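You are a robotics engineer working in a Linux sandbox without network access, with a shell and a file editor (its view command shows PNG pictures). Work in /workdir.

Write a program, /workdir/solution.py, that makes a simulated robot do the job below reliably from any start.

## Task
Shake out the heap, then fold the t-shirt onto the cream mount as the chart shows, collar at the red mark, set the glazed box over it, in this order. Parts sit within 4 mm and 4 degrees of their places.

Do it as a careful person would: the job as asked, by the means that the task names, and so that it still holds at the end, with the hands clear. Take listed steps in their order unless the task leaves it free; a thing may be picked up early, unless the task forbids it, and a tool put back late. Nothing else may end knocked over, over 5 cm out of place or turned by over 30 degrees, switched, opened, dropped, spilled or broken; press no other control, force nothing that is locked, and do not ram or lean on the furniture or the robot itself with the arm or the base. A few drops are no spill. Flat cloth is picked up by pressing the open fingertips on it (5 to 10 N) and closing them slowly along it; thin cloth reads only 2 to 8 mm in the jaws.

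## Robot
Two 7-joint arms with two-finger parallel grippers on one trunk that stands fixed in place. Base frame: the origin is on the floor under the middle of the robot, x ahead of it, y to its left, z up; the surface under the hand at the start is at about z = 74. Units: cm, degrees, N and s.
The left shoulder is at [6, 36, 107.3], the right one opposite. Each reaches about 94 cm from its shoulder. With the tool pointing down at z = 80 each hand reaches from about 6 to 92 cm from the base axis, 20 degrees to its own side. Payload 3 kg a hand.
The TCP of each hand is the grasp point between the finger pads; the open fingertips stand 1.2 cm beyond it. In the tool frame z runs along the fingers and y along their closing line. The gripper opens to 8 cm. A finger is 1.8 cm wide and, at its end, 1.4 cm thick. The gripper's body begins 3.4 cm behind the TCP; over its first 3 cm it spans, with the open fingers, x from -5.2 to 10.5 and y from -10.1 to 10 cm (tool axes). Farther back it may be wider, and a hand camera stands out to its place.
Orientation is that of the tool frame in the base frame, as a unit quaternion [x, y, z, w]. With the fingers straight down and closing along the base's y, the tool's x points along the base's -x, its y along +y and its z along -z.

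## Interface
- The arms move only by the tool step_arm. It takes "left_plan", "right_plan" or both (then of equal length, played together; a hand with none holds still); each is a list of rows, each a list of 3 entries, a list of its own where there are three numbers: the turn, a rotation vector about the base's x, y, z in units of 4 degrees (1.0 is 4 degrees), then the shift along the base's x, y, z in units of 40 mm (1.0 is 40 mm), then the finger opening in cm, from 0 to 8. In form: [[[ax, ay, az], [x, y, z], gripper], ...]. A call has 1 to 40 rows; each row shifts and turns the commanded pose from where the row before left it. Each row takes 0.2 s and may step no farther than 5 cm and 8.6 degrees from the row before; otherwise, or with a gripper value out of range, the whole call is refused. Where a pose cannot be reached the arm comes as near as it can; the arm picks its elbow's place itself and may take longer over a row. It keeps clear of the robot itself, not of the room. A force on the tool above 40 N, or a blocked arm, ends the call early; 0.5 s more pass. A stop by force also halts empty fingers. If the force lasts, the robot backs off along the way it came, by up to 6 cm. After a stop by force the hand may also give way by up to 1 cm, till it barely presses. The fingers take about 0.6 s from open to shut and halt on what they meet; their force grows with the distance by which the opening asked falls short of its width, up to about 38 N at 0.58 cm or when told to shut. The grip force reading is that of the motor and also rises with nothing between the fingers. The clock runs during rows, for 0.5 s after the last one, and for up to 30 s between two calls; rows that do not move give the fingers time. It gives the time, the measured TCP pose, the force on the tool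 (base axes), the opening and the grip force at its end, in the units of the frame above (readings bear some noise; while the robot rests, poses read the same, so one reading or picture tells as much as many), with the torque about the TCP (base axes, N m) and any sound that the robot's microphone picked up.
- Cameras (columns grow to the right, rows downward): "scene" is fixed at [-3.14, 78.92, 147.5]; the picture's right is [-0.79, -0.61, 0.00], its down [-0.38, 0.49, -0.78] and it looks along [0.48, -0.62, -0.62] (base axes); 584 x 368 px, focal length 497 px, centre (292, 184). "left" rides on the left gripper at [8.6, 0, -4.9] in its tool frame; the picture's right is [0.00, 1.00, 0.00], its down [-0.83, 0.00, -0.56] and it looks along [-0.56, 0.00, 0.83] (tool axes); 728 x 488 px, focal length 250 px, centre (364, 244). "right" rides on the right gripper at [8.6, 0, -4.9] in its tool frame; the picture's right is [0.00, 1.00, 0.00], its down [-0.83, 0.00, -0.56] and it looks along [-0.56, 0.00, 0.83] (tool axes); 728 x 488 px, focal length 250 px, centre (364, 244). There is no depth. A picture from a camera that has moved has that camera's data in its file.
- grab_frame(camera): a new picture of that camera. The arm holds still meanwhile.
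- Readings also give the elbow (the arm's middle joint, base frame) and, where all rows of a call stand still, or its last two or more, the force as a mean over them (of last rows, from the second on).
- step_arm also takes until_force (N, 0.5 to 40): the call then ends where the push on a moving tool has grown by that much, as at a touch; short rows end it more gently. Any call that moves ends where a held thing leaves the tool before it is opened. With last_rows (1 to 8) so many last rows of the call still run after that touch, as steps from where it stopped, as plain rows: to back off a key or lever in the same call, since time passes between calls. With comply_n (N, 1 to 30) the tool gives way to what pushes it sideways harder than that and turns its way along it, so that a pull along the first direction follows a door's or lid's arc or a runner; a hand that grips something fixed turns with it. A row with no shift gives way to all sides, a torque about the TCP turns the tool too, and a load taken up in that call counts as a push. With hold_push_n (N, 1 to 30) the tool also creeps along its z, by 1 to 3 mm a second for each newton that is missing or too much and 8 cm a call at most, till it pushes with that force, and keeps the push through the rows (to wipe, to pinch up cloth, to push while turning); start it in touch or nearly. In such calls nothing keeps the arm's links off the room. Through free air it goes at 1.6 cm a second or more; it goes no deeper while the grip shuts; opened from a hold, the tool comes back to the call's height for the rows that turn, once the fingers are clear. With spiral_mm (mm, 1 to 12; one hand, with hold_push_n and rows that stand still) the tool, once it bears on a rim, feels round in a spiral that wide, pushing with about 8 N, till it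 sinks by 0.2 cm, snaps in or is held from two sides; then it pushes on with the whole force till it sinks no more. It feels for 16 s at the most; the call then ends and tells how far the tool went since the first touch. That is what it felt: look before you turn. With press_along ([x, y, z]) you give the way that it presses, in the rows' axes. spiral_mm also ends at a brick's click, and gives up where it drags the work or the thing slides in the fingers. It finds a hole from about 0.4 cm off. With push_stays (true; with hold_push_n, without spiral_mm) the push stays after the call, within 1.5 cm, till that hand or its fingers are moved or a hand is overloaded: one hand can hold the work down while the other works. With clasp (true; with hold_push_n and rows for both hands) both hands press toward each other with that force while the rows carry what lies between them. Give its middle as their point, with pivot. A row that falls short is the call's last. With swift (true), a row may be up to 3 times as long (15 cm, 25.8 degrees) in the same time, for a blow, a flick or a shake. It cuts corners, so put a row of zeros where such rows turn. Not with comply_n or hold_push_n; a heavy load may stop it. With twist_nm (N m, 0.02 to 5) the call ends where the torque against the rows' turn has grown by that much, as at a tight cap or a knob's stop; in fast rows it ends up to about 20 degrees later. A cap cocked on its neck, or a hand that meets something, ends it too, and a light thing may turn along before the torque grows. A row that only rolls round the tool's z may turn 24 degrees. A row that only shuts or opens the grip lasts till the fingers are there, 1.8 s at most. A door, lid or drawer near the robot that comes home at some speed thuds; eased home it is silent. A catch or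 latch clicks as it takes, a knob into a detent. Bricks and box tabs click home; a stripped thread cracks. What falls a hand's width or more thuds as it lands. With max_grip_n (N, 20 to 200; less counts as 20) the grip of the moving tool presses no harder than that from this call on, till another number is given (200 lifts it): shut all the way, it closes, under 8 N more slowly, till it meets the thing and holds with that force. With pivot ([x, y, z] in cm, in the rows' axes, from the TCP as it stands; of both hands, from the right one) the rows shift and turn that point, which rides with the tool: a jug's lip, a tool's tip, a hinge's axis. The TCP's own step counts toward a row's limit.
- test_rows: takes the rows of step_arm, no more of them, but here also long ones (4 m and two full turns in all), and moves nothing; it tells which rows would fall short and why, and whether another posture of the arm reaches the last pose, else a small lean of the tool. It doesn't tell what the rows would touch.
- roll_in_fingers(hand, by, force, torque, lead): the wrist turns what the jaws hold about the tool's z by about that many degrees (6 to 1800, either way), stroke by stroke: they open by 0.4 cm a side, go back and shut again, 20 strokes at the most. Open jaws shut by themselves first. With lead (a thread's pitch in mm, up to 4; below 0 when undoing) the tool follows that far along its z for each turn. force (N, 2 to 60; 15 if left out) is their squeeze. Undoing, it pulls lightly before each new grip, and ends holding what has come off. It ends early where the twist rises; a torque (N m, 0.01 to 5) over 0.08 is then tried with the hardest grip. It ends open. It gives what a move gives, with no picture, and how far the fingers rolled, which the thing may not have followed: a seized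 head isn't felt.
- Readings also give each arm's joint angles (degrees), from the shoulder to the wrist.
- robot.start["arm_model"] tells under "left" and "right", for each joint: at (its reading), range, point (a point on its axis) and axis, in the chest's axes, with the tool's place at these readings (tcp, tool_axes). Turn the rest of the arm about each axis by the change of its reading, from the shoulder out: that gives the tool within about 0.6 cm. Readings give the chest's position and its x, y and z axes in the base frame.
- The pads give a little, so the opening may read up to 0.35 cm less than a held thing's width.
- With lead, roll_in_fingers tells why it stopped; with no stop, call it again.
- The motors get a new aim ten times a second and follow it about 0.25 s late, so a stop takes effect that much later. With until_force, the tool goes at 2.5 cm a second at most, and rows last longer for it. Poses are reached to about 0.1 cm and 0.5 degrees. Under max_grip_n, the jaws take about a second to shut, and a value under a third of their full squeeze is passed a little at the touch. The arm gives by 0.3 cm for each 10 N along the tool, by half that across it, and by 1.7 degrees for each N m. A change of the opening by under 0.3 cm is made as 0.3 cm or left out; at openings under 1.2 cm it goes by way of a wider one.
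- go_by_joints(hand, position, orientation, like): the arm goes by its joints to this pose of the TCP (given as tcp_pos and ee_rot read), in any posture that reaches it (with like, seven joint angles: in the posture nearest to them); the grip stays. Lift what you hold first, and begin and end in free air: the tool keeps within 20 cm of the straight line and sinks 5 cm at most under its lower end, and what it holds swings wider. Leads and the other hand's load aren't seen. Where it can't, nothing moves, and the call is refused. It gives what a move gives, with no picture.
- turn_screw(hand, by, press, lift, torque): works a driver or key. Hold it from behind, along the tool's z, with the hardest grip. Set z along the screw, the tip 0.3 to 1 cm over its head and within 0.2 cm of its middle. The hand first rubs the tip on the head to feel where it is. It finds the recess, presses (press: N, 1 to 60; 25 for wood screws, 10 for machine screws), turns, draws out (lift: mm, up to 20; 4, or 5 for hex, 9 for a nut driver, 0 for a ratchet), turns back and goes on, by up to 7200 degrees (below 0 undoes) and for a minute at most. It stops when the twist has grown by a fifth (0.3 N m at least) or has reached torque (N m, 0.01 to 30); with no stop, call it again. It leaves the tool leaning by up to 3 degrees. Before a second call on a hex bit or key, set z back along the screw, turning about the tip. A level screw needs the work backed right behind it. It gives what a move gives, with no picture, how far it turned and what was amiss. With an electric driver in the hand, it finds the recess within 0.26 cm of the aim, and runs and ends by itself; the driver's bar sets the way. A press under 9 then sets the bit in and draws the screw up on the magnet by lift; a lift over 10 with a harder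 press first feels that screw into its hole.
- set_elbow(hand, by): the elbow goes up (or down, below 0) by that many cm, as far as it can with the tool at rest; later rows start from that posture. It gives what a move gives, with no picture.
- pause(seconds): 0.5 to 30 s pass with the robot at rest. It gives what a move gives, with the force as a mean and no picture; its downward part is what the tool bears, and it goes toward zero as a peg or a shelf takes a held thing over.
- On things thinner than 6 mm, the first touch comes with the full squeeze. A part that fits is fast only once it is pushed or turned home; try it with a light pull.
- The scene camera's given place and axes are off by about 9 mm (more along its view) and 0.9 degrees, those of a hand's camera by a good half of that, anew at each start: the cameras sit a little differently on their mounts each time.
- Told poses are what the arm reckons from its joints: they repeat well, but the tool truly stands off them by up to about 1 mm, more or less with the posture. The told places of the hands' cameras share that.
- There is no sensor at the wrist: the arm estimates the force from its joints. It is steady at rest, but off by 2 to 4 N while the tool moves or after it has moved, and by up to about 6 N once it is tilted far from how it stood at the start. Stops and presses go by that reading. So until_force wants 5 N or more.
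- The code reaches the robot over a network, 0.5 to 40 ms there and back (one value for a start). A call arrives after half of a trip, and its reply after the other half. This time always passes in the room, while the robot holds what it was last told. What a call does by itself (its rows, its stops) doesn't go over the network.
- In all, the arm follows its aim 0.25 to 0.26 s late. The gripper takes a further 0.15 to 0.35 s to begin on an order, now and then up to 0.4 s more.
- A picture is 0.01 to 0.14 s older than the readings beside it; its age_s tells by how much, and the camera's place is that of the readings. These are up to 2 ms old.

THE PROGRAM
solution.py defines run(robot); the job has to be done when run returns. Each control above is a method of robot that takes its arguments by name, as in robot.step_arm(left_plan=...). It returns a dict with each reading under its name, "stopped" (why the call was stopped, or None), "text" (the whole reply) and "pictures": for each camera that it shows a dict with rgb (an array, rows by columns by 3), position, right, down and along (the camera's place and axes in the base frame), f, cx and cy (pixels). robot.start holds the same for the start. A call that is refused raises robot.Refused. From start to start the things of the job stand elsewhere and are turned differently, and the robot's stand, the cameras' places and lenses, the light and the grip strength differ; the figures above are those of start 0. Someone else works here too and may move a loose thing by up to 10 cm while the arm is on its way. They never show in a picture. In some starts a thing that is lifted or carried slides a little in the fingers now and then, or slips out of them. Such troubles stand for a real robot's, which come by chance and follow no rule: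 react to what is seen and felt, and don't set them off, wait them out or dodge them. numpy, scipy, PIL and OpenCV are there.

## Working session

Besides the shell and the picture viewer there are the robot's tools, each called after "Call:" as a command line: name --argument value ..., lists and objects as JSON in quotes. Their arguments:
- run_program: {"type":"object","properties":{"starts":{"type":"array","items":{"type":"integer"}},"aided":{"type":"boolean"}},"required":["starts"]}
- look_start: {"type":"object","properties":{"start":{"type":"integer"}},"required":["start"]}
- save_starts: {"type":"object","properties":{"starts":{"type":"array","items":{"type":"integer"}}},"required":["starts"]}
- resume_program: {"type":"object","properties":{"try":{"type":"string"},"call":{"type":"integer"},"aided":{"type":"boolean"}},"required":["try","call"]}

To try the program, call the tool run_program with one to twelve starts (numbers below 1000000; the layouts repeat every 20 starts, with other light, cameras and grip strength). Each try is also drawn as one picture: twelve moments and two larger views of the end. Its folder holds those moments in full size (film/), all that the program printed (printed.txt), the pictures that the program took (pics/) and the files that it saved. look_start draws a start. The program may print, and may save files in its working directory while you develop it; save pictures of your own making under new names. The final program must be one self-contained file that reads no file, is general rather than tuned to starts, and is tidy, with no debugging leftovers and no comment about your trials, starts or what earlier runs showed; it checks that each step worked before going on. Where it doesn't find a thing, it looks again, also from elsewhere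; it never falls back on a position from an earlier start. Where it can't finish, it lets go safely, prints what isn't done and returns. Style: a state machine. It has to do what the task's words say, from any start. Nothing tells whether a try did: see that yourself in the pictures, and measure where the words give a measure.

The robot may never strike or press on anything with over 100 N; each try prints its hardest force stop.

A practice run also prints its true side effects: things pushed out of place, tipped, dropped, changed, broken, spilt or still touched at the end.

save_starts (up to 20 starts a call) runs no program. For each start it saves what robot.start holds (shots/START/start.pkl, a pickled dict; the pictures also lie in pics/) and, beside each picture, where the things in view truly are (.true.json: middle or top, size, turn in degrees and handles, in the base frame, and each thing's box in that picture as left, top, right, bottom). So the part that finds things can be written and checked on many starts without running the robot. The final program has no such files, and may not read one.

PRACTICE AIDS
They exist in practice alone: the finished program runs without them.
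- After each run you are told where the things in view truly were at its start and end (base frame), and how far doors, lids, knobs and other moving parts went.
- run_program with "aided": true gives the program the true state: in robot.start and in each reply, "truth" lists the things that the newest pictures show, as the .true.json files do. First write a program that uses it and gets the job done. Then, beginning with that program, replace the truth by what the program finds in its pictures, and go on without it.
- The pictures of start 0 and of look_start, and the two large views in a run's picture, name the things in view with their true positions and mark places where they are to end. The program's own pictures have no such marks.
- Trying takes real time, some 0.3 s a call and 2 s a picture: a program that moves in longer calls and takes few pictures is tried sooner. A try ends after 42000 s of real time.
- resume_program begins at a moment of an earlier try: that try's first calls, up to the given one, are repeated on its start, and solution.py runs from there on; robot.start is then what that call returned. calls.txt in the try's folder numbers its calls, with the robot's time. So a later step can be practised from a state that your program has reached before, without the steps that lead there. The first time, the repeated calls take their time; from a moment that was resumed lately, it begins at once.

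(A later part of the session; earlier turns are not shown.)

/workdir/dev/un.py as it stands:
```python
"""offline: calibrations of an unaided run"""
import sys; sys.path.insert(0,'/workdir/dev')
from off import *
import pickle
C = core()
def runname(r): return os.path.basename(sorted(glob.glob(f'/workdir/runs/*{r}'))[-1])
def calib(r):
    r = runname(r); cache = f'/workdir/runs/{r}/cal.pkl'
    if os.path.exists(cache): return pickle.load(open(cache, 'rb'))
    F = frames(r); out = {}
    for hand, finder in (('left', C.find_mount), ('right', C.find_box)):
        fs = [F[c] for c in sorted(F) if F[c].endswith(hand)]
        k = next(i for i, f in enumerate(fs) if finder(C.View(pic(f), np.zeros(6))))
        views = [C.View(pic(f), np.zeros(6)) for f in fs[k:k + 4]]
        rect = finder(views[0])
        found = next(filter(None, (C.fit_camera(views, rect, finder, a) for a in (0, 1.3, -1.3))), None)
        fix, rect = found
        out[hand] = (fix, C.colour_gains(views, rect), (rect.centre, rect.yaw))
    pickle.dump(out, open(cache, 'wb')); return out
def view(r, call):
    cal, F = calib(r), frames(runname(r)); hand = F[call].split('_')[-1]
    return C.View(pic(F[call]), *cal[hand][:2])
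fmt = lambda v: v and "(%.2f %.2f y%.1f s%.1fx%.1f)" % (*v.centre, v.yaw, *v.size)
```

```bash
cd /workdir; cat src/f_shirt.py
```

```text
    # ---- handling cloth

    def rest(self, hand):
        return {hand: pose((self.front + 22, self.middle + 44 * SIDE[hand]), TABLE + 30, 0)}

    def see_shirt(self, height=0.4):
        """The shirt's outline from above where it was left, else from other places along the table."""
        self.untwist()
        for y in (self.shirt_y, self.middle + 30, self.middle, self.mount.centre[1]):
            hand = "left" if y > self.middle + 12 else "right"
            view = self.look(hand, camera_over((self.front + 15, y), TABLE + 38), **self.rest(OTHER[hand]))
            shape = Shape(view, TABLE + height, self.far + 2)
            if shape.whole:
                self.shirt_y = y
                return shape
        raise Trouble("the shirt is not to be seen")

    def overreach(self, *poses):
        """By how much a hand in these poses would reach into the chart or the parked box."""
        x, y, z = np.vstack([where[:3] + tool(*where[3:]).apply(GRIPPER_BODY) for where in poses]).T
        limit = self.far + 0.36 * (z - TABLE)
        at_box = (z < self.box.z + 0.6) & (y < self.box.centre[1] + BOX_SIZE[0] / 2 + 2)
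        limit = np.where(at_box, np.minimum(limit, self.box.centre[0] - BOX_SIZE[1] / 2), limit)
        return np.where(y < self.mount.centre[1] - 4, x + 1.0 - limit, -100.0).max()

    def has_room(self, bites):
        return self.overreach(*(bite.pose(lift=-0.6) for bite in bites.values())) < 0.1

    def drawn_in(self, bite):
        """The bite, moved toward the robot where the hand would otherwise reach too far."""
        return replace(bite, spot=bite.spot - [max(0.0, self.overreach(bite.pose(lift=-0.6))), 0])

    def approach(self, bites):
        """Queues the way to above the bites; two hands come in from their own sides."""
        arms, hovers = self.arms, {hand: bite.pose(lift=6) for hand, bite in bites.items()}
        opening = max(bite.opening for bite in bites.values())
        if len(bites) == 1:
            (hand, hover), = hovers.items()
            return self.travel({hand: moved(hover, z=6), **self.rest(OTHER[hand])}, opening).line(hovers)
        apart = max(0.0, 13 - (hovers["left"] - hovers["right"])[1] / 2)
        arms.line({hand: within_reach(hand, moved(p, y=apart * SIDE[hand], z=2)) for hand, p in hovers.items()}, opening, 4.9, 8.5)
        return arms.line(hovers, step=4, turn=8)

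    def choose(self, options, then=None):
        """The first set of bites that the hands can reach, together with the move that is to follow."""
        options = [bites for bites in options if self.has_room(bites)]
        self.untwist()
        if any(len(bites) == 2 for bites in options):
            self.spread_elbows()
        for bites in options:
            self.approach(bites).line({hand: bite.pose(lift=-0.6) for hand, bite in bites.items()})
            if then:
                then()
            if self.arms.reachable():
                return bites
        raise Trouble("the hands can't get at the cloth")

    def pinch(self, bites, shape=None):
        """Presses the fingers on the cloth and shuts them slowly; with a shape, first checks that it still lies so."""
        arms, hands = self.arms, list(bites)
        self.pinches += 1
        self.approach(bites)
        if shape:
            arms.still(hands).play()
            if not all(shape.matches(self.view(hand), bite.spot) for hand, bite in bites.items()):
                raise Trouble("the shirt is no longer where it was seen")
        arms.line({hand: bite.pose(lift=1.5) for hand, bite in bites.items()}, step=3.5)
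        arms.line({hand: bite.pose() for hand, bite in bites.items()}).play()
        arms.still(hands, rows=3)
        for gap in np.linspace(arms.gap[hands[0]], 0, 7)[1:]:
            arms.still(hands, gap)
        try:
            arms.still(hands).send(hold_push_n=7)
        except Trouble:  # a stop by force halts the fingers
            arms.shift(hands, z=0.2).still(hands, gap=0).send()
        self.check_hold(hands)

    def check_hold(self, hands):
        if any(self.arms.read(hand, "finger_gap") < 0.08 for hand in hands):
            raise Trouble("the cloth is not between the fingers")

    def leave(self, hands, wipe=(), opening=2.6):
        """Queues rows that open the fingers a little, wipe the pinched edge flat, and take the hands up and apart."""
        arms, apart = self.arms, 9 * (len(hands) - 1)
        arms.still(hands, gap=opening).line({hand: moved(arms.pose[hand], *wipe) for hand in hands}, step=1.3).shift(hands, step=1.5, z=3)
        return arms.line({hand: within_reach(hand, moved(arms.pose[hand], y=apart * SIDE[hand], z=8)) for hand in hands}, step=4.9)

    def let_go(self, hands, wipe=(), opening=2.6):
        self.check_hold(hands)
        self.leave(hands, wipe, opening).send()

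    def let_go_aside(self):
        """Opens the left hand while its inner finger stays put, so that the folded shirt is not pushed back."""
        start = self.arms.pose["left"]
        for gap in range(1, 7):
            self.arms.row({"left": moved(start, *(gap / 2 * heading(start[3] + 90)), 0.1 * gap)}, gap)
        self.leave(["left"], opening=6).send()

    def press_slide(self, hand, start, xy, yaw):
        """Presses the open fingertips on folded cloth and slides it: a little too far and back, as its layers give."""
        arms, way = self.arms, (xy - start[:2]) / max(norm(xy - start[:2]), 0.3)
        turn = np.clip(yaw - start[3], -4, 4)
        self.untwist()
        self.travel({hand: moved(start, z=3), **self.rest(OTHER[hand])}, gap=8).line({hand: start}, step=1.2).play()
        arms.still([hand], rows=3)
        for beyond in (1.0, 0.5):
            arms.still([hand]).line({hand: pose(xy + 0.7 * beyond * way, arms.pose[hand][2], yaw + beyond * turn)}, step=0.4, turn=2)
        arms.still([hand], rows=2).send(hold_push_n=8)
        arms.shift([hand], step=2, z=4).play()

    def shake(self, hands):
        self.arms.still(hands)
        for way in (5, -10, 10, -5):
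            self.arms.row({hand: moved(self.arms.pose[hand], z=way) for hand in hands})
        self.arms.still(hands).play()
        self.check_hold(hands)

    def loose_bites(self, hand, tip, pointing):
        """Ways to pinch up a tip of the cloth, with what each costs in straying from the best one."""
        spot = tip - 3.2 * heading(pointing)
        spot[0] = max(spot[0], self.front + 2)
        for yaw in (0, 45, 90, 135):
            outward = wrap(90 - yaw * SIDE[hand], 180, pointing)
            bite = self.drawn_in(Bite(spot, outward, -yaw * SIDE[hand], opening=4.5, floor=self.floor_at(spot)))
            yield abs(outward - pointing) + 0.4 * yaw + 20 * norm(bite.spot - spot), bite

    def pair_at(self, x, z, span, yaw=0.0, lean=0.0):
        """Both hands side by side over the middle of the work place; lean takes the wrists away from the robot."""
        pitch, roll = lean * heading(yaw)
        return {hand: pose((x, self.middle + side * span / 2), z, -side * yaw, pitch, -side * roll) for hand, side in SIDE.items()}

    def farthest_pair(self, limit, *rest):
        """The pair of poses at this x, or as far out as the chart and the box allow."""
        return self.pair_at(limit - max(0.0, self.overreach(*self.pair_at(limit, *rest).values())), *rest)

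    def hang_pair(self, x, z, stretch, yaw, lean):
        """Queues the way up to where the cloth hangs between the hands; returns the distance between them."""
        arms = self.arms
        span = norm((arms.pose["left"] - arms.pose["right"])[:2]) + stretch
        arms.shift(HANDS, step=3.5, x=max(0.0, 31 - min(p[0] for p in arms.pose.values())), z=6)
        arms.line(self.pair_at(x, z, span, yaw, lean))
        return span

    # ---- spreading the shirt

    def sort_out(self):
        """Looks at the shirt and picks the move that brings it nearer to lying flat and face down."""
        if self.box.centre[0] < self.bay[0]:
            return self.park_box
        self.shape = shape = self.see_shirt(1.5 if self.tail is None else 0.6)
        self.folds, self.nudges = {}, 0
        if self.tail is None:
            return self.shake_out
        if self.tail == LENGTHWISE:
            if self.lies_flat(shape):
                return self.turn_over if shape.star > 2 else self.fold_sides
            self.tips = [shape.corner(250), shape.corner(110)]
        else:
            self.hem = self.tail == CROSSWISE and shape.hem()
            if self.hem and self.hem_tries < 2 and any(map(self.has_room, self.hem_bites())):
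                return self.lay_by_hem
            tip = shape.corner(self.tail)
            other = shape.outline[norm(shape.outline - tip[0]).argmax()]
            self.tips = sorted([tip, shape.corner(angle_of(other - tip[0]), other)], key=lambda corner: corner[0][1])
        return self.spread if self.spreads < 3 and norm(self.tips[0][0] - self.tips[1][0]) > 28 else self.shake_out

    def lies_flat(self, shape):
        self.frame, short, misfit = fit_shirt(shape, {}, self.front)
        sleeves = shape.extent(self.frame, 1, 17, 34)
        return (max(misfit) < 1.5 and abs(short) < 2.0 and abs(self.frame.yaw - 180) < 12
                and min(-sleeves[0], sleeves[1]) > SHIRT_HALF_WIDTH + 1.4)

    def shake_out(self):
        """Lifts the shirt by a tip, shakes it and trails it along the table, so that its lowest corner comes out."""
        arms, shape = self.arms, self.shape
        ways = [self.tail] if self.tail else (90, 135, 180, 225, 270)
        tip, pointing = max((shape.corner(way) for way in ways), key=lambda corner: norm(corner[0] - shape.centre))
        hand = "left" if tip[1] > self.middle else "right"
        options = sorted(self.loose_bites(hand, tip, pointing), key=lambda option: option[0])
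        self.pinch(self.choose({hand: bite} for _, bite in options))
        side, x = SIDE[hand], self.front + 17
        self.spreads, self.hem_tries, self.tail = 0, 0, 90 * side
        arms.line({hand: moved(arms.pose[hand], x=0.3 * (x - arms.pose[hand][0]), z=12)}, step=4)
        arms.line({hand: pose((x, self.middle + 22 * side), TABLE + 45, -60 * side, 15)})
        self.shake([hand])
        self.shirt_y = self.middle
        arms.shift([hand], z=-4).line({hand: pose((x, self.middle - 18 * side), TABLE + 2.5, -90 * side)}, step=5.5).play()
        self.let_go([hand])
        return self.sort_out

    def spread(self):
        """Hangs the shirt from its last lowest corner and the one farthest from that; in the end these are the sleeves."""
        arms, (right, left) = self.arms, self.tips
        options = sorted(product(self.loose_bites("left", *left), self.loose_bites("right", *right)), key=lambda o: o[0][0] + o[1][0])
        self.spreads += 1

        def hang():
            return self.hang_pair(self.front + 16, TABLE + 37, 1.2, 0, 10)

        self.pinch(self.choose(({"left": a, "right": b} for (_, a), (_, b) in options), hang))
        self.hem_tries, self.tail, span = 0, CROSSWISE, hang()
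        self.shake(HANDS)
        self.shirt_y = self.middle
        arms.line(self.pair_at(self.front + 2, TABLE + 28, span, lean=25)).still(HANDS)
        arms.line(self.farthest_pair(self.front + 28.5, TABLE + 2.5, span, 0, 5), step=4.5).play()
        self.let_go(HANDS)
        return self.sort_out

    def hem_bites(self):
        """Ways to take the hem by its two corners."""
        corners, outward = self.hem
        corners = sorted(corners, key=lambda tip: -tip[1])
        for depth in (2.5, 4):
            bites = {}
            for hand, tip, other in zip(HANDS, corners, corners[::-1]):
                spot = tip - depth * heading(outward) - 1.5 * heading(angle_of(tip - other))
                spot[0] = max(spot[0], self.front + 1.3)
                bites[hand] = Bite(spot, outward, -90 * SIDE[hand], opening=depth + 1.2)
            yield bites

    def lay_by_hem(self):
        """Hangs the shirt from its hem, shakes it and lays it away from the robot."""
        arms, yaw = self.arms, 90
        self.hem_tries += 1

        def hang():
            return self.hang_pair(self.front + 13, TABLE + 39, 0.7, yaw, 15)

        def lay(span):
            end = self.farthest_pair(self.front + 32, TABLE + 2.3, span, yaw, -18)
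            start = max(19.5, end["left"][0] - 31)
            arms.line(self.pair_at(start, TABLE + 36, span, yaw, 25), step=4).still(HANDS)
            arms.line(self.pair_at(start + 8, TABLE + 25, span, yaw, 22), step=4)
            return arms.line(end, step=4)

        self.pinch(self.choose(self.hem_bites(), lambda: lay(hang())))
        self.spreads, self.tail, span = 0, LENGTHWISE, hang()
        self.shake(HANDS)
        lay(span).play()
        self.let_go(HANDS)
        return self.sort_out

    def side_bites(self, side):
        """Ways to take one side of the flat shirt: one hand at the sleeve's tip, the other at the hem's corner."""
        shape, frame = self.shape, self.frame
        outward, own = frame.yaw + 90 * side, "right" if side > 0 else "left"

        def spot(v, depth):
            return frame.world((v, shape.extent(frame, 1, v - 1, v + 1)[side > 0] - side * depth))

        tip = shape.corner(outward, frame.world((24, side * 18)), 9)[0]
        sleeve = spot(np.clip(frame.local(tip)[0], 22.5, 26), 2.8)
        for hand in (own, OTHER[own]):
            ease = easing_pitch(hand, sleeve + 1.8 * heading(outward))
            for sleeve_lean, hem_lean in product((ease, ease / 2), (17, 10)) if ease > 6 else product([ease], (10, 17, 3)):
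                yield {hand: Bite(sleeve, outward, 0, sleeve_lean, 3.6),
                       OTHER[hand]: self.drawn_in(Bite(spot(2.0, 2.3), outward, 0, hem_lean, 3.6))}

    def turn_side(self, side, aside):
        """Queues the way of the pinched side: up till the shirt hangs, and down toward the other side."""
        arms, hangs, ends, high = self.arms, {}, {}, TABLE + 24.5 - 1.5 * (self.failed["turn_over"] % 4)
        hem = self.front + 32 - max(0.0, self.overreach(pose((self.front + 30, self.middle), TABLE + 2, 0, 10)))
        for hand, start in arms.pose.items():
            v, u = self.frame.local(start) * [1, side] - [0, 1.8]
            hangs[hand] = pose((hem - v, self.middle - side * aside), high + u, 0, np.interp(hem - v, [30, 36, 45], [12, 0, 8]))
            end = np.array([hem - v, self.middle + side * (22 - aside + u)])
            ends[hand] = pose(end, TABLE + 2.1, 0, max(min(start[4], 10), easing_pitch(hand, end + (0, 2.5 * side))))
        return arms.shift(HANDS, step=3.5, z=5).line(hangs, step=5.5).still(HANDS).line(ends, step=4)

    def turn_over(self):
        """The shirt lies face up: lifts it by its left side and lays it down toward the right."""
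        wipe = (0, -2.5)
        self.pinch(self.choose(self.side_bites(-1), lambda: self.turn_side(-1, 18) and self.leave(HANDS, wipe)), self.shape)
        self.turn_side(-1, 18).play()
        self.let_go(HANDS, wipe)
        return self.sort_out

    # ---- folding

    def arcs(self, crease, inward, landing, lean=0.0):
        """The way that carries the pinched cloth over a crease to its mirror image, ending at the landing height."""
        starts, way = self.arms.pose, []
        radii = {hand: (crease - start[:2]) @ inward for hand, start in starts.items()}
        rows = max(8, math.ceil(1.1 * max(radii.values())))
        for share in np.arange(1, rows + 1) / rows:
            cos, sin = heading(180 * share)
            way.append({hand: starts[hand] + [*(radius * max(2 * share, 1 - cos) * inward),
                                              0.8 * radius * sin + (landing - starts[hand][2]) * min(1, 3 * share),
                                              0, 0, SIDE[hand] * lean * max(0.0, 2 * share - 1)]
                        for hand, radius in radii.items()})
        return way

    def fold_sides(self):
        """Folds one side in with its sleeve, the better spread one first."""
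        self.shape = shape = self.see_shirt()
        self.frame, self.short, misfit = frame, _, _ = fit_shirt(shape, self.folds, self.front)
        reach = dict(zip((-1, 1), np.abs(shape.extent(frame, 1, 0, SHIRT_LENGTH))))
        if max(misfit) > 2.2 or abs(self.short) > 3 + 2 * self.nudges or any(reach[side] > half + 2.2 for side, half in self.folds.items()):
            return self.sort_out
        if len(self.folds) == 2:
            return self.slide_strip if self.overhang() > 0.3 and self.nudges < 3 else self.fold_top
        side = -next(iter(self.folds)) if self.folds else max(reach, key=reach.get)
        outward, half = heading(frame.yaw + 90 * side), FOLDED_SIZE[1] / 2 - 0.4
        slack = 0.2 * np.clip(SLEEVE_REACH - reach[side], 0, 3)  # a tucked sleeve gives way before the body follows
        if self.folds:  # takes the shirt back to the middle of the work place
            pull = np.clip((self.middle - frame.world((17, 0))[1]) * outward[1] - 1, 0, 6)
        else:  # draws a tucked sleeve out from under the other side
            pull = 6.0 * (reach[-side] < 17)

        def fold():
            self.arms.shift(HANDS, step=1.5, x=pull * outward[0], y=pull * outward[1], z=0.1 * pull)
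            crease = frame.world((0, side * (half - slack + SHUT_DRAG + 0.93 * pull)))
            return self.arms.follow(self.arcs(crease, -outward, TABLE + 2.1 + 0.3 * len(self.folds)))

        self.pinch(self.choose(self.side_bites(side), lambda: fold() and self.leave(HANDS, -3 * outward)), shape)
        self.folds[side] = half
        fold().play()
        self.let_go(HANDS, -3 * outward)
        return self.fold_sides

    def top_bites(self, lean):
        """A bite at each upper corner of the strip, where all its layers end together."""
        shape, frame, depth = self.shape, self.frame, 4.0
        low, high = shape.extent(frame, 1, 27 - self.short, 30 - self.short)
        for hand in HANDS:
            across = (low + high) / 2 - SIDE[hand] * max(6.1, (high - low) / 2 - 1)
            v = shape.extent(frame, 0, across - 0.4, across + 0.4)[1] - depth
            yield hand, Bite(frame.world((v, across)), frame.yaw, -90 * SIDE[hand], -lean, depth + 1.2, layers=4, tilt=5)

    def overhang(self):
        """By how much the outer fingers would stand beyond the table's edge, where they can't lift the cloth."""
        return self.front + 0.9 - min(bite.spot[0] - bite.opening for _, bite in self.top_bites(0))

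    def slide_strip(self):
        """Slides the strip away from the table's edge."""
        spot, yaw = self.frame.world((14, 0)), self.frame.yaw - 180
        self.nudges += 1
        self.press_slide("left" if spot[1] > self.middle else "right", pose(spot, TABLE + 2.1, yaw),
                         spot + (self.overhang() + 0.1) * heading(yaw), yaw)
        return self.fold_sides

    def way_to_hem(self, frame, landings):
        """The shift across that brings the hands' landing over the strip's lower end; each camera sees the edge on its side."""
        left, right = (Shape(self.view(hand), TABLE + 0.5, self.far + 2).extent(frame, 1, 2, 5)[hand == "right"] for hand in HANDS)
        off = (left + right) / 2 - frame.local((landings["left"] + landings["right"]) / 2)[1]
        return frame.axes[1] * (CARRY_SHEAR + (off if abs(right - left - FOLDED_SIZE[1]) < 2.5 and abs(off) < 3 else 0.0))

    def fold_top(self):
        """Turns the upper half over onto the lower one, with a look at that on the way, as it shifts.

        To stay clear of the chart, the strip is first drawn back, the hands lean as they land, and
        they wipe only as far as there is room.
        """
        arms, frame, landing, lean = self.arms, self.frame, TABLE + 3.3, 18
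        inward = -heading(frame.yaw)
        crease = frame.world((SHIRT_LENGTH - self.short - FOLDED_SIZE[0] + 2.1, 0))
        starts = {hand: bite.pose() for hand, bite in self.top_bites(2)}
        beyond = self.overreach(*(p + [*(2 * ((crease - p[:2]) @ inward) * inward), landing + 1 - p[2], 0, 0, lean * SIDE[hand]]
                                  for hand, p in starts.items()))
        room = min(p[0] for p in starts.values()) - NEAREST_X - self.failed["fold_top"] % 4
        length = np.clip(room - beyond, 0, 5.5)
        wipe, back = (*(length * inward), 1.0), -inward * max(1.5, beyond + length)

        def fold():
            arms.shift(HANDS, step=1.3, x=back[0], y=back[1], z=0.4)
            return self.arcs(crease + back, inward, landing, lean)

        options = (dict(self.top_bites(apart)) for apart in (2, 5, 8, 12))
        self.pinch(self.choose(options, lambda: arms.follow(fold()) and self.leave(HANDS, wipe)), self.shape)
        way = fold()
        arms.follow(way[:-4]).still(HANDS).play()
        aside = self.way_to_hem(replace(frame, centre=frame.centre + back), way[-1])
        arms.follow({hand: moved(p, *aside) for hand, p in poses.items()} for poses in way[-5:]).play()
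        self.let_go(HANDS, wipe, opening=2)
        self.strokes = 0
        return self.smooth_collar

    def smooth_collar(self):
        """Strokes the collar down, as the pinch may have left it curled back, till it measures flat."""
        packet, _ = fit_packet(self.see_shirt(1.5), 0)
        hand = "left" if packet.centre[1] > self.middle + 6 else "right"
        if self.strokes:
            views = [self.look(hand, camera_over(packet.centre - (back, 0), TABLE + 26), **self.rest(OTHER[hand])) for back in (9, 1)]
            most, highest = np.percentile(collar_heights(views, packet), [75, 90])
            if highest < 3.8 or self.strokes >= 3:
                return self.carry_shirt if most < 3.6 else self.sort_out
        start, end = (pose(packet.world((packet.size[0] / 2 + v, 0)), TABLE + height - 0.2 * self.strokes, packet.yaw, -13)
                      for v, height in ((-9, 4.1), (3, 3.6)))
        self.strokes += 1
        self.travel({hand: moved(start, z=3), **self.rest(OTHER[hand])}, gap=7).line({hand: start}, step=1.5)
        self.arms.line({hand: moved(end, x=-max(0.0, self.overreach(end)))}, step=1.5).shift([hand], step=2, z=4).play()
        return self.smooth_collar

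    def see_mount(self):
        last = self.mount
        self.mount, view = self.find("left", lambda view: find_mount(view, last), last.centre, 31, "mount", **self.rest("right"))
        return view

    def floor_at(self, spot):
        return MOUNT_TOP if self.mount.holds(spot, margin=4) else TABLE

    def carry_shirt(self):
        """Draws the folded shirt by its side along the table and up onto the mount; lifted, it would fall open."""
        arms, shape = self.arms, self.see_shirt(1.5)
        packet, neat = fit_packet(shape, 0)
        if not neat:
            return self.sort_out
        self.see_mount()
        along = -0.4 - self.failed["carry_shirt"] % 4
        held = np.array([along, shape.extent(packet, 1, along - 1, along + 1)[1] - 4])
        spot, goal = packet.world(held), self.mount.world(held + [0.9, 0.8])
        bite = Bite(spot, packet.yaw + 90, 0, opening=5, layers=7, tilt=11, floor=self.floor_at(spot))
        self.pinch(self.choose([{"left": bite}]), shape)
        arms.shift(["left"], step=0.3, z=0.5).play()
        if arms.read("left", "finger_gap") < 0.55:
            self.let_go_aside()
            raise Trouble("not all layers of the folded shirt are between the fingers")
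        for before, height, step in ((40, 3.6, 2.0), (24, 4.4, 2.5), (12, 5.1, 1.5), (-0.3, 4.7, 1.5), (0, 3.8, 0.7)):
            if before <= 0 or goal[1] - before > spot[1] + 6:
                arms.line({"left": pose(goal - (0, before), TABLE + height, self.mount.yaw)}, step=step)
        self.shirt_y, self.nudges = (spot[1] + goal[1]) / 2, 0
        arms.play()
        self.shirt_y = self.mount.centre[1]
        self.check_hold(["left"])
        self.let_go_aside()
        return self.centre_shirt

    def centre_shirt(self):
        """Checks the folded shirt on the mount, and slides it till it lies square in the middle."""
        self.shape = shape = Shape(self.see_mount(), MOUNT_TOP + 1.5, self.mount.centre[0] + 15)
        if not shape.whole or shape.centre[1] < self.mount.centre[1] - 6:
            return self.carry_shirt
        packet, neat = fit_packet(shape, self.mount.yaw, FOLDED_SIZE[1] + (1.5 if self.pinches < MOST_PINCHES - 18 else 2.3))
        # the folded end holds more of the cloth than the collar's, and the upper half more than the lower
        goal = self.mount.world([0.6, -0.25 * packet.local(shape.star_centre)[1]] - packet.local(shape.centre))
        off, askew = norm(packet.centre - goal), abs(packet.yaw - self.mount.yaw)
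        if neat and off < 0.25 + 0.08 * self.nudges and askew < 2.5 + 0.4 * self.nudges:
            return self.fetch_box
        if self.nudges >= (8 if neat else 2) or askew > 20:
            return self.sort_out
        self.nudges += 1
        start = pose(packet.world((-2.5, 0)), MOUNT_TOP + 2.4, packet.yaw)
        self.press_slide("left", start, goal - 2.5 * self.mount.axes[0], self.mount.yaw)
        return self.centre_shirt
```

Call:
run_program --starts '[1060,1061,1062,1063,1064,1065,1066,1067,1068,1069,1070,1071]' --aided false

```text
start 1060: the program ran to its end; ended at 444 s after 211 calls; force stops 0; side effects: none; picture: runs/029_start1060/film.png
truly, at the start (base frame, cm): baby t-shirt middle [45.0, 25.0, 77.1], its own corners (two of the hem, then the upper outer ends) [[41.8, 22.7, 74.1], [40.0, 29.7, 74.1], [41.1, 31.1, 74.1], [51.4, 20.1, 74.1]], the middle of its top edge [45.3, 29.2, 77.8], 21% lying open; glazed box middle [49.3, -11.6, 77.5], turned -11.0 degrees; cream mount middle [44.0, 58.5, 75.0], turned -90.0 degrees; box frame back middle [44.0, 58.5, 74.4], turned -90.0 degrees; folding chart middle [68.3, 25.2, 87.3], turned -90.0 degrees; card tray middle [69.6, 70.5, 76.7], turned 88.0 degrees
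truly, at the end (base frame, cm): baby t-shirt middle [44.2, 58.5, 76.7], its own corners (two of the hem, then the upper outer ends) [[49.9, 61.1, 76.3], [50.7, 55.1, 75.9], [46.9, 62.4, 76.5], [46.0, 54.4, 77.0]], the middle of its top edge [53.1, 58.1, 75.8], 27% lying open; glazed box middle [44.0, 58.7, 78.4], turned -90.0 degrees; cream mount middle [44.1, 58.6, 75.0], turned -90.0 degrees; box frame back middle [44.1, 58.5, 74.4], turned -90.0 degrees; folding chart middle [68.3, 25.2, 87.3], turned -90.0 degrees; card tray middle [69.6, 70.5, 76.7], turned 88.0 degrees
Done: the folded shirt lies on the mount, under the box.

start 1061: the program ran to its end; ended at 419 s after 213 calls; force stops 0; side effects: none; picture: runs/029_start1061/film.png
truly, at the start (base frame, cm): baby t-shirt middle [44.9, 26.0, 77.2], its own corners (two of the hem, then the upper outer ends) [[49.8, 29.3, 74.2], [45.7, 28.4, 74.2], [36.9, 31.5, 74.5], [48.1, 17.3, 74.1]], the middle of its top edge [36.6, 21.5, 75.0], 24% lying open; glazed box middle [43.1, -3.3, 77.5], turned -22.0 degrees; cream mount middle [44.0, 58.5, 75.0], turned -90.0 degrees; box frame back middle [44.0, 58.5, 74.4], turned -90.0 degrees; folding chart middle [72.2, 22.3, 87.3], turned -93.0 degrees
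truly, at the end (base frame, cm): baby t-shirt middle [44.1, 58.6, 76.8], its own corners (two of the hem, then the upper outer ends) [[49.5, 61.6, 76.4], [48.8, 57.1, 76.3], [47.9, 62.2, 77.3], [47.7, 58.8, 76.1]], the middle of its top edge [52.7, 57.0, 75.7], 26% lying open; glazed box middle [43.9, 58.6, 78.4], turned -90.0 degrees; cream mount middle [43.9, 58.4, 75.0], turned -90.0 degrees; box frame back middle [43.9, 58.4, 74.4], turned -90.0 degrees; card tray middle [71.7, 63.0, 76.7], turned 82.0 degrees; folding chart middle [72.2, 22.3, 87.3], turned -93.0 degrees
fold_top: stopped in row 9 (left hand): the held thing left the tool; the commanded pose is now the measured one
Done: the folded shirt lies on the mount, under the box.

start 1062: the program ran to its end; ended at 393 s after 196 calls; force stops 0; side effects: none; picture: runs/029_start1062/film.png
truly, at the start (base frame, cm): baby t-shirt middle [49.9, 31.0, 77.2], its own corners (two of the hem, then the upper outer ends) [[54.8, 34.2, 74.2], [50.7, 33.4, 74.2], [41.9, 36.4, 74.5], [53.1, 22.3, 74.1]], the middle of its top edge [41.6, 26.4, 75.0], 24% lying open; glazed box middle [42.8, -3.2, 77.5], turned -12.0 degrees; folding chart middle [73.3, 26.8, 87.3], turned -89.0 degrees; cream mount middle [49.0, 63.5, 75.0], turned -90.0 degrees; box frame back middle [49.0, 63.5, 74.4], turned -90.0 degrees
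truly, at the end (base frame, cm): baby t-shirt middle [49.2, 63.3, 76.6], its own corners (two of the hem, then the upper outer ends) [[54.3, 65.5, 76.1], [55.3, 59.4, 76.1], [50.8, 66.1, 76.1], [52.6, 58.6, 77.0]], the middle of its top edge [58.3, 62.4, 75.7], 29% lying open; glazed box middle [49.0, 63.6, 78.4], turned -90.0 degrees; cream mount middle [49.0, 63.5, 75.0], turned -90.0 degrees; box frame back middle [49.0, 63.4, 74.4], turned -90.0 degrees; card tray middle [76.8, 66.5, 76.7], turned 89.0 degrees; folding chart middle [73.3, 26.8, 87.3], turned -89.0 degrees
park_box: the box is no longer where it was seen
Done: the folded shirt lies on the mount, under the box.

start 1063: the program ran to its end; ended at 445 s after 199 calls; force stops 0; side effects: none; picture: runs/029_start1063/film.png
truly, at the start (base frame, cm): baby t-shirt middle [45.0, 25.0, 77.1], its own corners (two of the hem, then the upper outer ends) [[41.8, 22.7, 74.1], [40.0, 29.7, 74.1], [41.1, 31.1, 74.1], [51.4, 20.1, 74.1]], the middle of its top edge [45.3, 29.2, 77.8], 21% lying open; glazed box middle [43.7, 0.5, 77.5], turned -110.0 degrees; cream mount middle [44.0, 58.5, 75.0], turned -90.0 degrees; box frame back middle [44.0, 58.5, 74.4], turned -90.0 degrees; folding chart middle [71.1, 21.0, 87.3], turned -91.0 degrees; card tray middle [70.3, 62.4, 76.7], turned 85.0 degrees
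truly, at the end (base frame, cm): baby t-shirt middle [44.2, 58.7, 76.7], its own corners (two of the hem, then the upper outer ends) [[50.4, 61.8, 76.2], [49.2, 55.1, 76.0], [45.1, 63.6, 77.2], [47.5, 54.9, 77.2]], the middle of its top edge [53.3, 58.0, 76.0], 29% lying open; glazed box middle [44.0, 58.7, 78.4], turned -90.0 degrees; cream mount middle [44.2, 58.6, 75.0], turned -90.0 degrees; box frame back middle [44.2, 58.6, 74.4], turned -90.0 degrees; card tray middle [70.3, 62.4, 76.7], turned 85.0 degrees; folding chart middle [71.1, 21.0, 87.3], turned -91.0 degrees
Done: the folded shirt lies on the mount, under the box.

start 1064: the program ran to its end; ended at 494 s after 226 calls; force stops 0; side effects: none; picture: runs/029_start1064/film.png
truly, at the start (base frame, cm): baby t-shirt middle [45.0, 25.0, 77.1], its own corners (two of the hem, then the upper outer ends) [[41.8, 22.7, 74.1], [40.0, 29.7, 74.1], [41.1, 31.1, 74.1], [51.4, 20.1, 74.1]], the middle of its top edge [45.3, 29.2, 77.8], 21% lying open; glazed box middle [43.8, -4.2, 77.5], turned 78.0 degrees; cream mount middle [44.0, 58.5, 75.0], turned -90.0 degrees; box frame back middle [44.0, 58.5, 74.4], turned -90.0 degrees; folding chart middle [71.5, 23.9, 87.3], turned -87.0 degrees; card tray middle [70.2, 64.9, 76.7], turned 91.0 degrees
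truly, at the end (base frame, cm): baby t-shirt middle [44.1, 58.6, 76.7], its own corners (two of the hem, then the upper outer ends) [[50.0, 61.3, 76.4], [48.6, 56.6, 76.6], [46.0, 59.9, 76.5], [47.1, 53.7, 77.0]], the middle of its top edge [53.0, 57.8, 75.8], 27% lying open; glazed box middle [44.0, 58.6, 78.4], turned 89.0 degrees; cream mount middle [44.0, 58.5, 75.0], turned -90.0 degrees; box frame back middle [44.0, 58.5, 74.4], turned -90.0 degrees; card tray middle [70.2, 64.9, 76.7], turned 91.0 degrees; folding chart middle [71.5, 23.9, 87.3], turned -87.0 degrees
Done: the folded shirt lies on the mount, under the box.

start 1065: the program ran to its end; ended at 401 s after 196 calls; force stops 0; side effects: none; picture: runs/029_start1065/film.png
truly, at the start (base frame, cm): baby t-shirt middle [44.9, 26.0, 77.2], its own corners (two of the hem, then the upper outer ends) [[49.8, 29.2, 74.2], [45.7, 28.4, 74.2], [36.9, 31.4, 74.5], [48.1, 17.3, 74.1]], the middle of its top edge [36.6, 21.4, 75.0], 24% lying open; glazed box middle [43.0, -12.3, 77.5], turned 70.0 degrees; cream mount middle [44.0, 58.5, 75.0], turned -90.0 degrees; folding chart middle [71.6, 24.3, 87.3], turned -86.0 degrees; box frame back middle [44.0, 58.5, 74.4], turned -90.0 degrees
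truly, at the end (base frame, cm): baby t-shirt middle [44.0, 58.8, 76.7], its own corners (two of the hem, then the upper outer ends) [[49.8, 61.6, 76.6], [48.9, 57.7, 76.3], [47.3, 62.1, 76.8], [48.2, 55.0, 76.8]], the middle of its top edge [53.0, 58.8, 75.7], 27% lying open; glazed box middle [43.9, 58.6, 78.4], turned 90.0 degrees; cream mount middle [43.9, 58.5, 75.0], turned -90.0 degrees; box frame back middle [43.9, 58.5, 74.4], turned -90.0 degrees; card tray middle [70.7, 69.5, 76.7], turned 91.0 degrees; folding chart middle [71.6, 24.3, 87.3], turned -86.0 degrees
Done: the folded shirt lies on the mount, under the box.

start 1066: the program ran to its end; ended at 841 s after 384 calls; force stops 0; side effects: none; picture: runs/029_start1066/film.png
truly, at the start (base frame, cm): baby t-shirt middle [45.1, 24.0, 77.2], its own corners (two of the hem, then the upper outer ends) [[40.2, 20.8, 74.2], [44.3, 21.6, 74.2], [53.1, 18.6, 74.5], [41.9, 32.7, 74.1]], the middle of its top edge [53.4, 28.6, 75.0], 24% lying open; glazed box middle [42.6, -6.3, 77.5], turned 58.0 degrees; cream mount middle [44.0, 58.5, 75.0], turned -90.0 degrees; box frame back middle [44.0, 58.5, 74.4], turned -90.0 degrees; folding chart middle [72.5, 24.9, 87.3], turned -90.0 degrees
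truly, at the end (base frame, cm): baby t-shirt middle [44.1, 58.5, 76.7], its own corners (two of the hem, then the upper outer ends) [[48.8, 62.4, 76.5], [48.2, 55.7, 77.0], [47.8, 63.6, 77.3], [47.0, 57.2, 76.8]], the middle of its top edge [53.4, 59.0, 76.1], 29% lying open; glazed box middle [44.0, 58.7, 78.4], turned 90.0 degrees; cream mount middle [44.0, 58.5, 75.0], turned -90.0 degrees; box frame back middle [44.0, 58.5, 74.4], turned -90.0 degrees; card tray middle [69.7, 63.6, 76.7], turned 90.0 degrees; folding chart middle [72.5, 24.9, 87.3], turned -90.0 degrees
carry_shirt: the hands can't get at the cloth
carry_shirt: the hands can't get at the cloth
carry_shirt: the hands can't get at the cloth
carry_shirt: the hands can't get at the cloth
set_box: the box is no longer where it was seen
Done: the folded shirt lies on the mount, under the box.

start 1067: the program ran to its end; ended at 477 s after 232 calls; force stops 0; side effects: none; picture: runs/029_start1067/film.png
truly, at the start (base frame, cm): baby t-shirt middle [44.9, 26.0, 77.2], its own corners (two of the hem, then the upper outer ends) [[49.8, 29.2, 74.2], [45.7, 28.4, 74.2], [36.9, 31.4, 74.5], [48.1, 17.3, 74.1]], the middle of its top edge [36.6, 21.4, 75.0], 24% lying open; glazed box middle [42.6, -12.0, 77.5], turned 176.0 degrees; cream mount middle [44.0, 58.5, 75.0], turned -90.0 degrees; box frame back middle [44.0, 58.5, 74.4], turned -90.0 degrees; folding chart middle [66.0, 23.2, 87.3], turned -90.0 degrees
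truly, at the end (base frame, cm): baby t-shirt middle [44.0, 58.5, 76.7], its own corners (two of the hem, then the upper outer ends) [[49.5, 62.0, 76.4], [49.2, 58.0, 76.1], [47.8, 62.3, 76.9], [46.8, 53.9, 77.0]], the middle of its top edge [53.2, 59.7, 75.7], 27% lying open; glazed box middle [43.9, 58.6, 78.4], turned 90.0 degrees; cream mount middle [43.9, 58.5, 75.0], turned -90.0 degrees; box frame back middle [43.9, 58.5, 74.4], turned -90.0 degrees; folding chart middle [66.0, 23.2, 87.3], turned -90.0 degrees; card tray middle [73.1, 64.6, 76.7], turned 88.0 degrees
Done: the folded shirt lies on the mount, under the box.

start 1068: the program ran to its end; ended at 484 s after 226 calls; force stops 0; side effects: none; picture: runs/029_start1068/film.png
truly, at the start (base frame, cm): baby t-shirt middle [55.1, 35.0, 77.1], its own corners (two of the hem, then the upper outer ends) [[58.2, 37.3, 74.1], [60.0, 30.3, 74.1], [58.9, 28.9, 74.1], [48.6, 39.9, 74.1]], the middle of its top edge [54.7, 30.8, 77.8], 21% lying open; glazed box middle [52.3, 9.5, 77.5], turned -157.0 degrees; cream mount middle [54.0, 68.5, 75.0], turned -90.0 degrees; box frame back middle [54.0, 68.5, 74.4], turned -90.0 degrees
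truly, at the end (base frame, cm): baby t-shirt middle [54.1, 68.3, 76.7], its own corners (two of the hem, then the upper outer ends) [[60.9, 71.6, 76.2], [59.0, 66.3, 76.2], [55.2, 71.6, 76.8], [55.8, 65.0, 76.6]], the middle of its top edge [63.4, 68.9, 75.7], 28% lying open; glazed box middle [54.0, 68.7, 78.4], turned 90.0 degrees; cream mount middle [54.0, 68.5, 75.0], turned -90.0 degrees; box frame back middle [54.0, 68.5, 74.4], turned -90.0 degrees; card tray middle [82.4, 73.6, 76.7], turned 83.0 degrees; folding chart middle [82.7, 35.8, 87.3], turned -91.0 degrees
Done: the folded shirt lies on the mount, under the box.

start 1069: the program ran to its end; ended at 510 s after 244 calls; force stops 0; side effects: none; picture: runs/029_start1069/film.png
truly, at the start (base frame, cm): baby t-shirt middle [50.1, 29.0, 77.2], its own corners (two of the hem, then the upper outer ends) [[45.2, 25.8, 74.2], [49.3, 26.6, 74.2], [58.1, 23.6, 74.5], [46.9, 37.7, 74.1]], the middle of its top edge [58.4, 33.6, 75.0], 24% lying open; glazed box middle [48.0, -4.5, 77.5], turned -14.0 degrees; folding chart middle [74.9, 23.9, 87.3], turned -92.0 degrees; cream mount middle [49.0, 63.5, 75.0], turned -90.0 degrees; box frame back middle [49.0, 63.5, 74.4], turned -90.0 degrees
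truly, at the end (base frame, cm): baby t-shirt middle [48.8, 63.6, 76.8], its own corners (two of the hem, then the upper outer ends) [[55.2, 67.1, 76.2], [53.6, 60.7, 76.3], [50.9, 68.6, 77.6], [46.1, 69.2, 76.5]], the middle of its top edge [58.5, 63.3, 75.7], 28% lying open; glazed box middle [49.0, 63.6, 78.4], turned -90.0 degrees; cream mount middle [49.0, 63.5, 75.0], turned -90.0 degrees; box frame back middle [49.0, 63.4, 74.4], turned -90.0 degrees; card tray middle [78.5, 64.8, 76.7], turned 93.0 degrees; folding chart middle [74.9, 23.9, 87.3], turned -92.0 degrees
set_box: the box is no longer where it was seen
Done: the folded shirt lies on the mount, under the box.

start 1070: the program ran to its end; ended at 437 s after 203 calls; force stops 0; side effects: none; picture: runs/029_start1070/film.png
truly, at the start (base frame, cm): baby t-shirt middle [45.0, 25.0, 77.1], its own corners (two of the hem, then the upper outer ends) [[41.8, 22.7, 74.1], [40.0, 29.7, 74.1], [41.1, 31.1, 74.1], [51.4, 20.1, 74.1]], the middle of its top edge [45.3, 29.2, 77.8], 21% lying open; glazed box middle [43.5, 1.8, 77.5], turned -12.0 degrees; folding chart middle [71.5, 23.3, 87.3], turned -94.0 degrees; cream mount middle [44.0, 58.5, 75.0], turned -90.0 degrees; box frame back middle [44.0, 58.5, 74.4], turned -90.0 degrees
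truly, at the end (base frame, cm): baby t-shirt middle [44.2, 58.2, 76.9], its own corners (two of the hem, then the upper outer ends) [[50.5, 61.0, 76.1], [50.2, 55.2, 75.8], [44.9, 51.8, 77.0], [46.6, 55.2, 77.6]], the middle of its top edge [52.8, 58.1, 75.7], 27% lying open; glazed box middle [44.0, 58.6, 78.4], turned -90.0 degrees; cream mount middle [44.0, 58.5, 75.0], turned -90.0 degrees; box frame back middle [44.0, 58.5, 74.4], turned -90.0 degrees; card tray middle [70.7, 66.8, 76.7], turned 91.0 degrees; folding chart middle [71.5, 23.3, 87.3], turned -94.0 degrees
Done: the folded shirt lies on the mount, under the box.

start 1071: the program ran to its end; ended at 493 s after 234 calls; force stops 0; side effects: none; picture: runs/029_start1071/film.png
truly, at the start (base frame, cm): baby t-shirt middle [45.1, 30.0, 77.1], its own corners (two of the hem, then the upper outer ends) [[48.2, 32.3, 74.1], [50.0, 25.3, 74.1], [48.9, 23.9, 74.1], [38.6, 34.9, 74.1]], the middle of its top edge [44.7, 25.8, 77.8], 21% lying open; glazed box middle [47.6, -3.9, 77.5], turned 178.0 degrees; cream mount middle [44.0, 63.5, 75.0], turned -90.0 degrees; box frame back middle [44.0, 63.5, 74.4], turned -90.0 degrees; folding chart middle [73.1, 28.3, 87.3], turned -90.0 degrees
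truly, at the end (base frame, cm): baby t-shirt middle [44.0, 63.6, 76.7], its own corners (two of the hem, then the upper outer ends) [[49.5, 66.7, 76.4], [49.8, 61.8, 76.2], [46.1, 67.2, 76.8], [45.8, 59.1, 76.5]], the middle of its top edge [53.0, 65.0, 75.8], 27% lying open; glazed box middle [43.9, 63.7, 78.4], turned 90.0 degrees; cream mount middle [44.0, 63.6, 75.0], turned -90.0 degrees; box frame back middle [44.1, 63.6, 74.4], turned -90.0 degrees; card tray middle [72.7, 70.8, 76.7], turned 84.0 degrees; folding chart middle [73.1, 28.3, 87.3], turned -90.0 degrees
fetch_box: the box is no longer where it was seen
Done: the folded shirt lies on the mount, under the box.
```

```bash
cd /workdir; cat dev/top.py; ls runs | tail -30; ls runs/029_start1060 runs/029_start1060/film
```

```text
"""top views of packets: top.py run start ..."""
import sys; sys.path.insert(0,'/workdir/dev')
from un import *
from PIL import ImageDraw
def topview(v, centre, z, half=14, px=9):
    n = int(2*half*px); g = (np.indices((n, n))[:, ::-1, ::-1].transpose(1,2,0) - n/2) / px + centre
    col, _ = v.sample(C.at(g, z)); return np.clip(col*1.15, 0, 255).astype(np.uint8)
def packets(r):
    """[(call, view, shape, onmount)] for each picture that shows a whole folded packet from above"""
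    F = frames(runname(r)); m = calib(r)['left'][2][0]; out = []
    for c in sorted(F):
        if c < 40: continue
        v = view(r, c)
        if v.axes[2, 2] > -0.9 or v.position[2] < 103: continue
        on = F[c].endswith('left') and np.linalg.norm(v.position[:2] - m) < 3
        s = C.Shape(v, C.MOUNT_TOP + 1.5 if on else C.TABLE + 1.5, m[0] + (15 if on else 20))
        if s.whole and 180 < s.area < 340 and s.star > 3 and np.ptp(s.points, axis=0).max() < 28 and (not on or s.centre[1] > m[1] - 8): out.append((c, v, s, on))
    return out
if __name__ == '__main__':
    ims = []
    for r in sys.argv[1:]:
        P = packets(r); m = calib(r)['left'][2][0]
        on = [p for p in P if p[3]]; before = [p for p in P if not p[3] and p[0] < on[0][0]]
        for c, v, s, o in (before[-1], on[0], on[-1]):
            rect, neat = C.fit_packet(s, 0)
            im = Image.fromarray(topview(v, m if o else s.centre, s.z)); d = ImageDraw.Draw(im)
            d.text((2, 2), f'{r} #{c} {rect.size[0]:.1f}x{rect.size[1]:.1f} y{rect.yaw:.0f} {neat} n{len(on)}', fill=(255, 0, 255)); ims.append(np.array(im))
    montage(ims, 6)
029_start1067
029_start1068
029_start1069
029_start1070
029_start1071
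mock_start0
mock_start1
mock_start10
mock_start100
mock_start108
mock_start11
mock_start13
mock_start2
mock_start28
mock_start3
mock_start4
mock_start46
mock_start47
mock_start48
mock_start52
mock_start53
mock_start54
mock_start55
mock_start56
mock_start57
mock_start58
mock_start59
mock_start6
mock_start7
mock_start8
runs/029_start1060:
calls.txt
film
film.png
pics
printed.txt
solution.py

runs/029_start1060/film:
00_0s.png
01_21s.png
02_40s.png
03_72s.png
04_95s.png
05_125s.png
06_156s.png
07_202s.png
08_241s.png
09_300s.png
10_365s.png
11_444s.png
```

```bash
cd /workdir/dev; cat un.py | head -60; python3 top.py 1060 1061 1062 1063 1064 1065 1066 1067 1068 1069 1070 1071 2>&1 | tail -5
```

```text
"""offline: calibrations of an unaided run"""
import sys; sys.path.insert(0,'/workdir/dev')
from off import *
import pickle
C = core()
def runname(r): return os.path.basename(sorted(glob.glob(f'/workdir/runs/*{r}'))[-1])
def calib(r):
    r = runname(r); cache = f'/workdir/runs/{r}/cal.pkl'
    if os.path.exists(cache): return pickle.load(open(cache, 'rb'))
    F = frames(r); out = {}
    for hand, finder in (('left', C.find_mount), ('right', C.find_box)):
        fs = [F[c] for c in sorted(F) if F[c].endswith(hand)]
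        k = next(i for i, f in enumerate(fs) if finder(C.View(pic(f), np.zeros(6))))
        views = [C.View(pic(f), np.zeros(6)) for f in fs[k:k + 4]]
        rect = finder(views[0])
        found = next(filter(None, (C.fit_camera(views, rect, finder, a) for a in (0, 1.3, -1.3))), None)
        fix, rect = found
        out[hand] = (fix, C.colour_gains(views, rect), (rect.centre, rect.yaw))
    pickle.dump(out, open(cache, 'wb')); return out
def view(r, call):
    cal, F = calib(r), frames(runname(r)); hand = F[call].split('_')[-1]
    return C.View(pic(F[call]), *cal[hand][:2])
fmt = lambda v: v and "(%.2f %.2f y%.1f s%.1fx%.1f)" % (*v.centre, v.yaw, *v.size)
```

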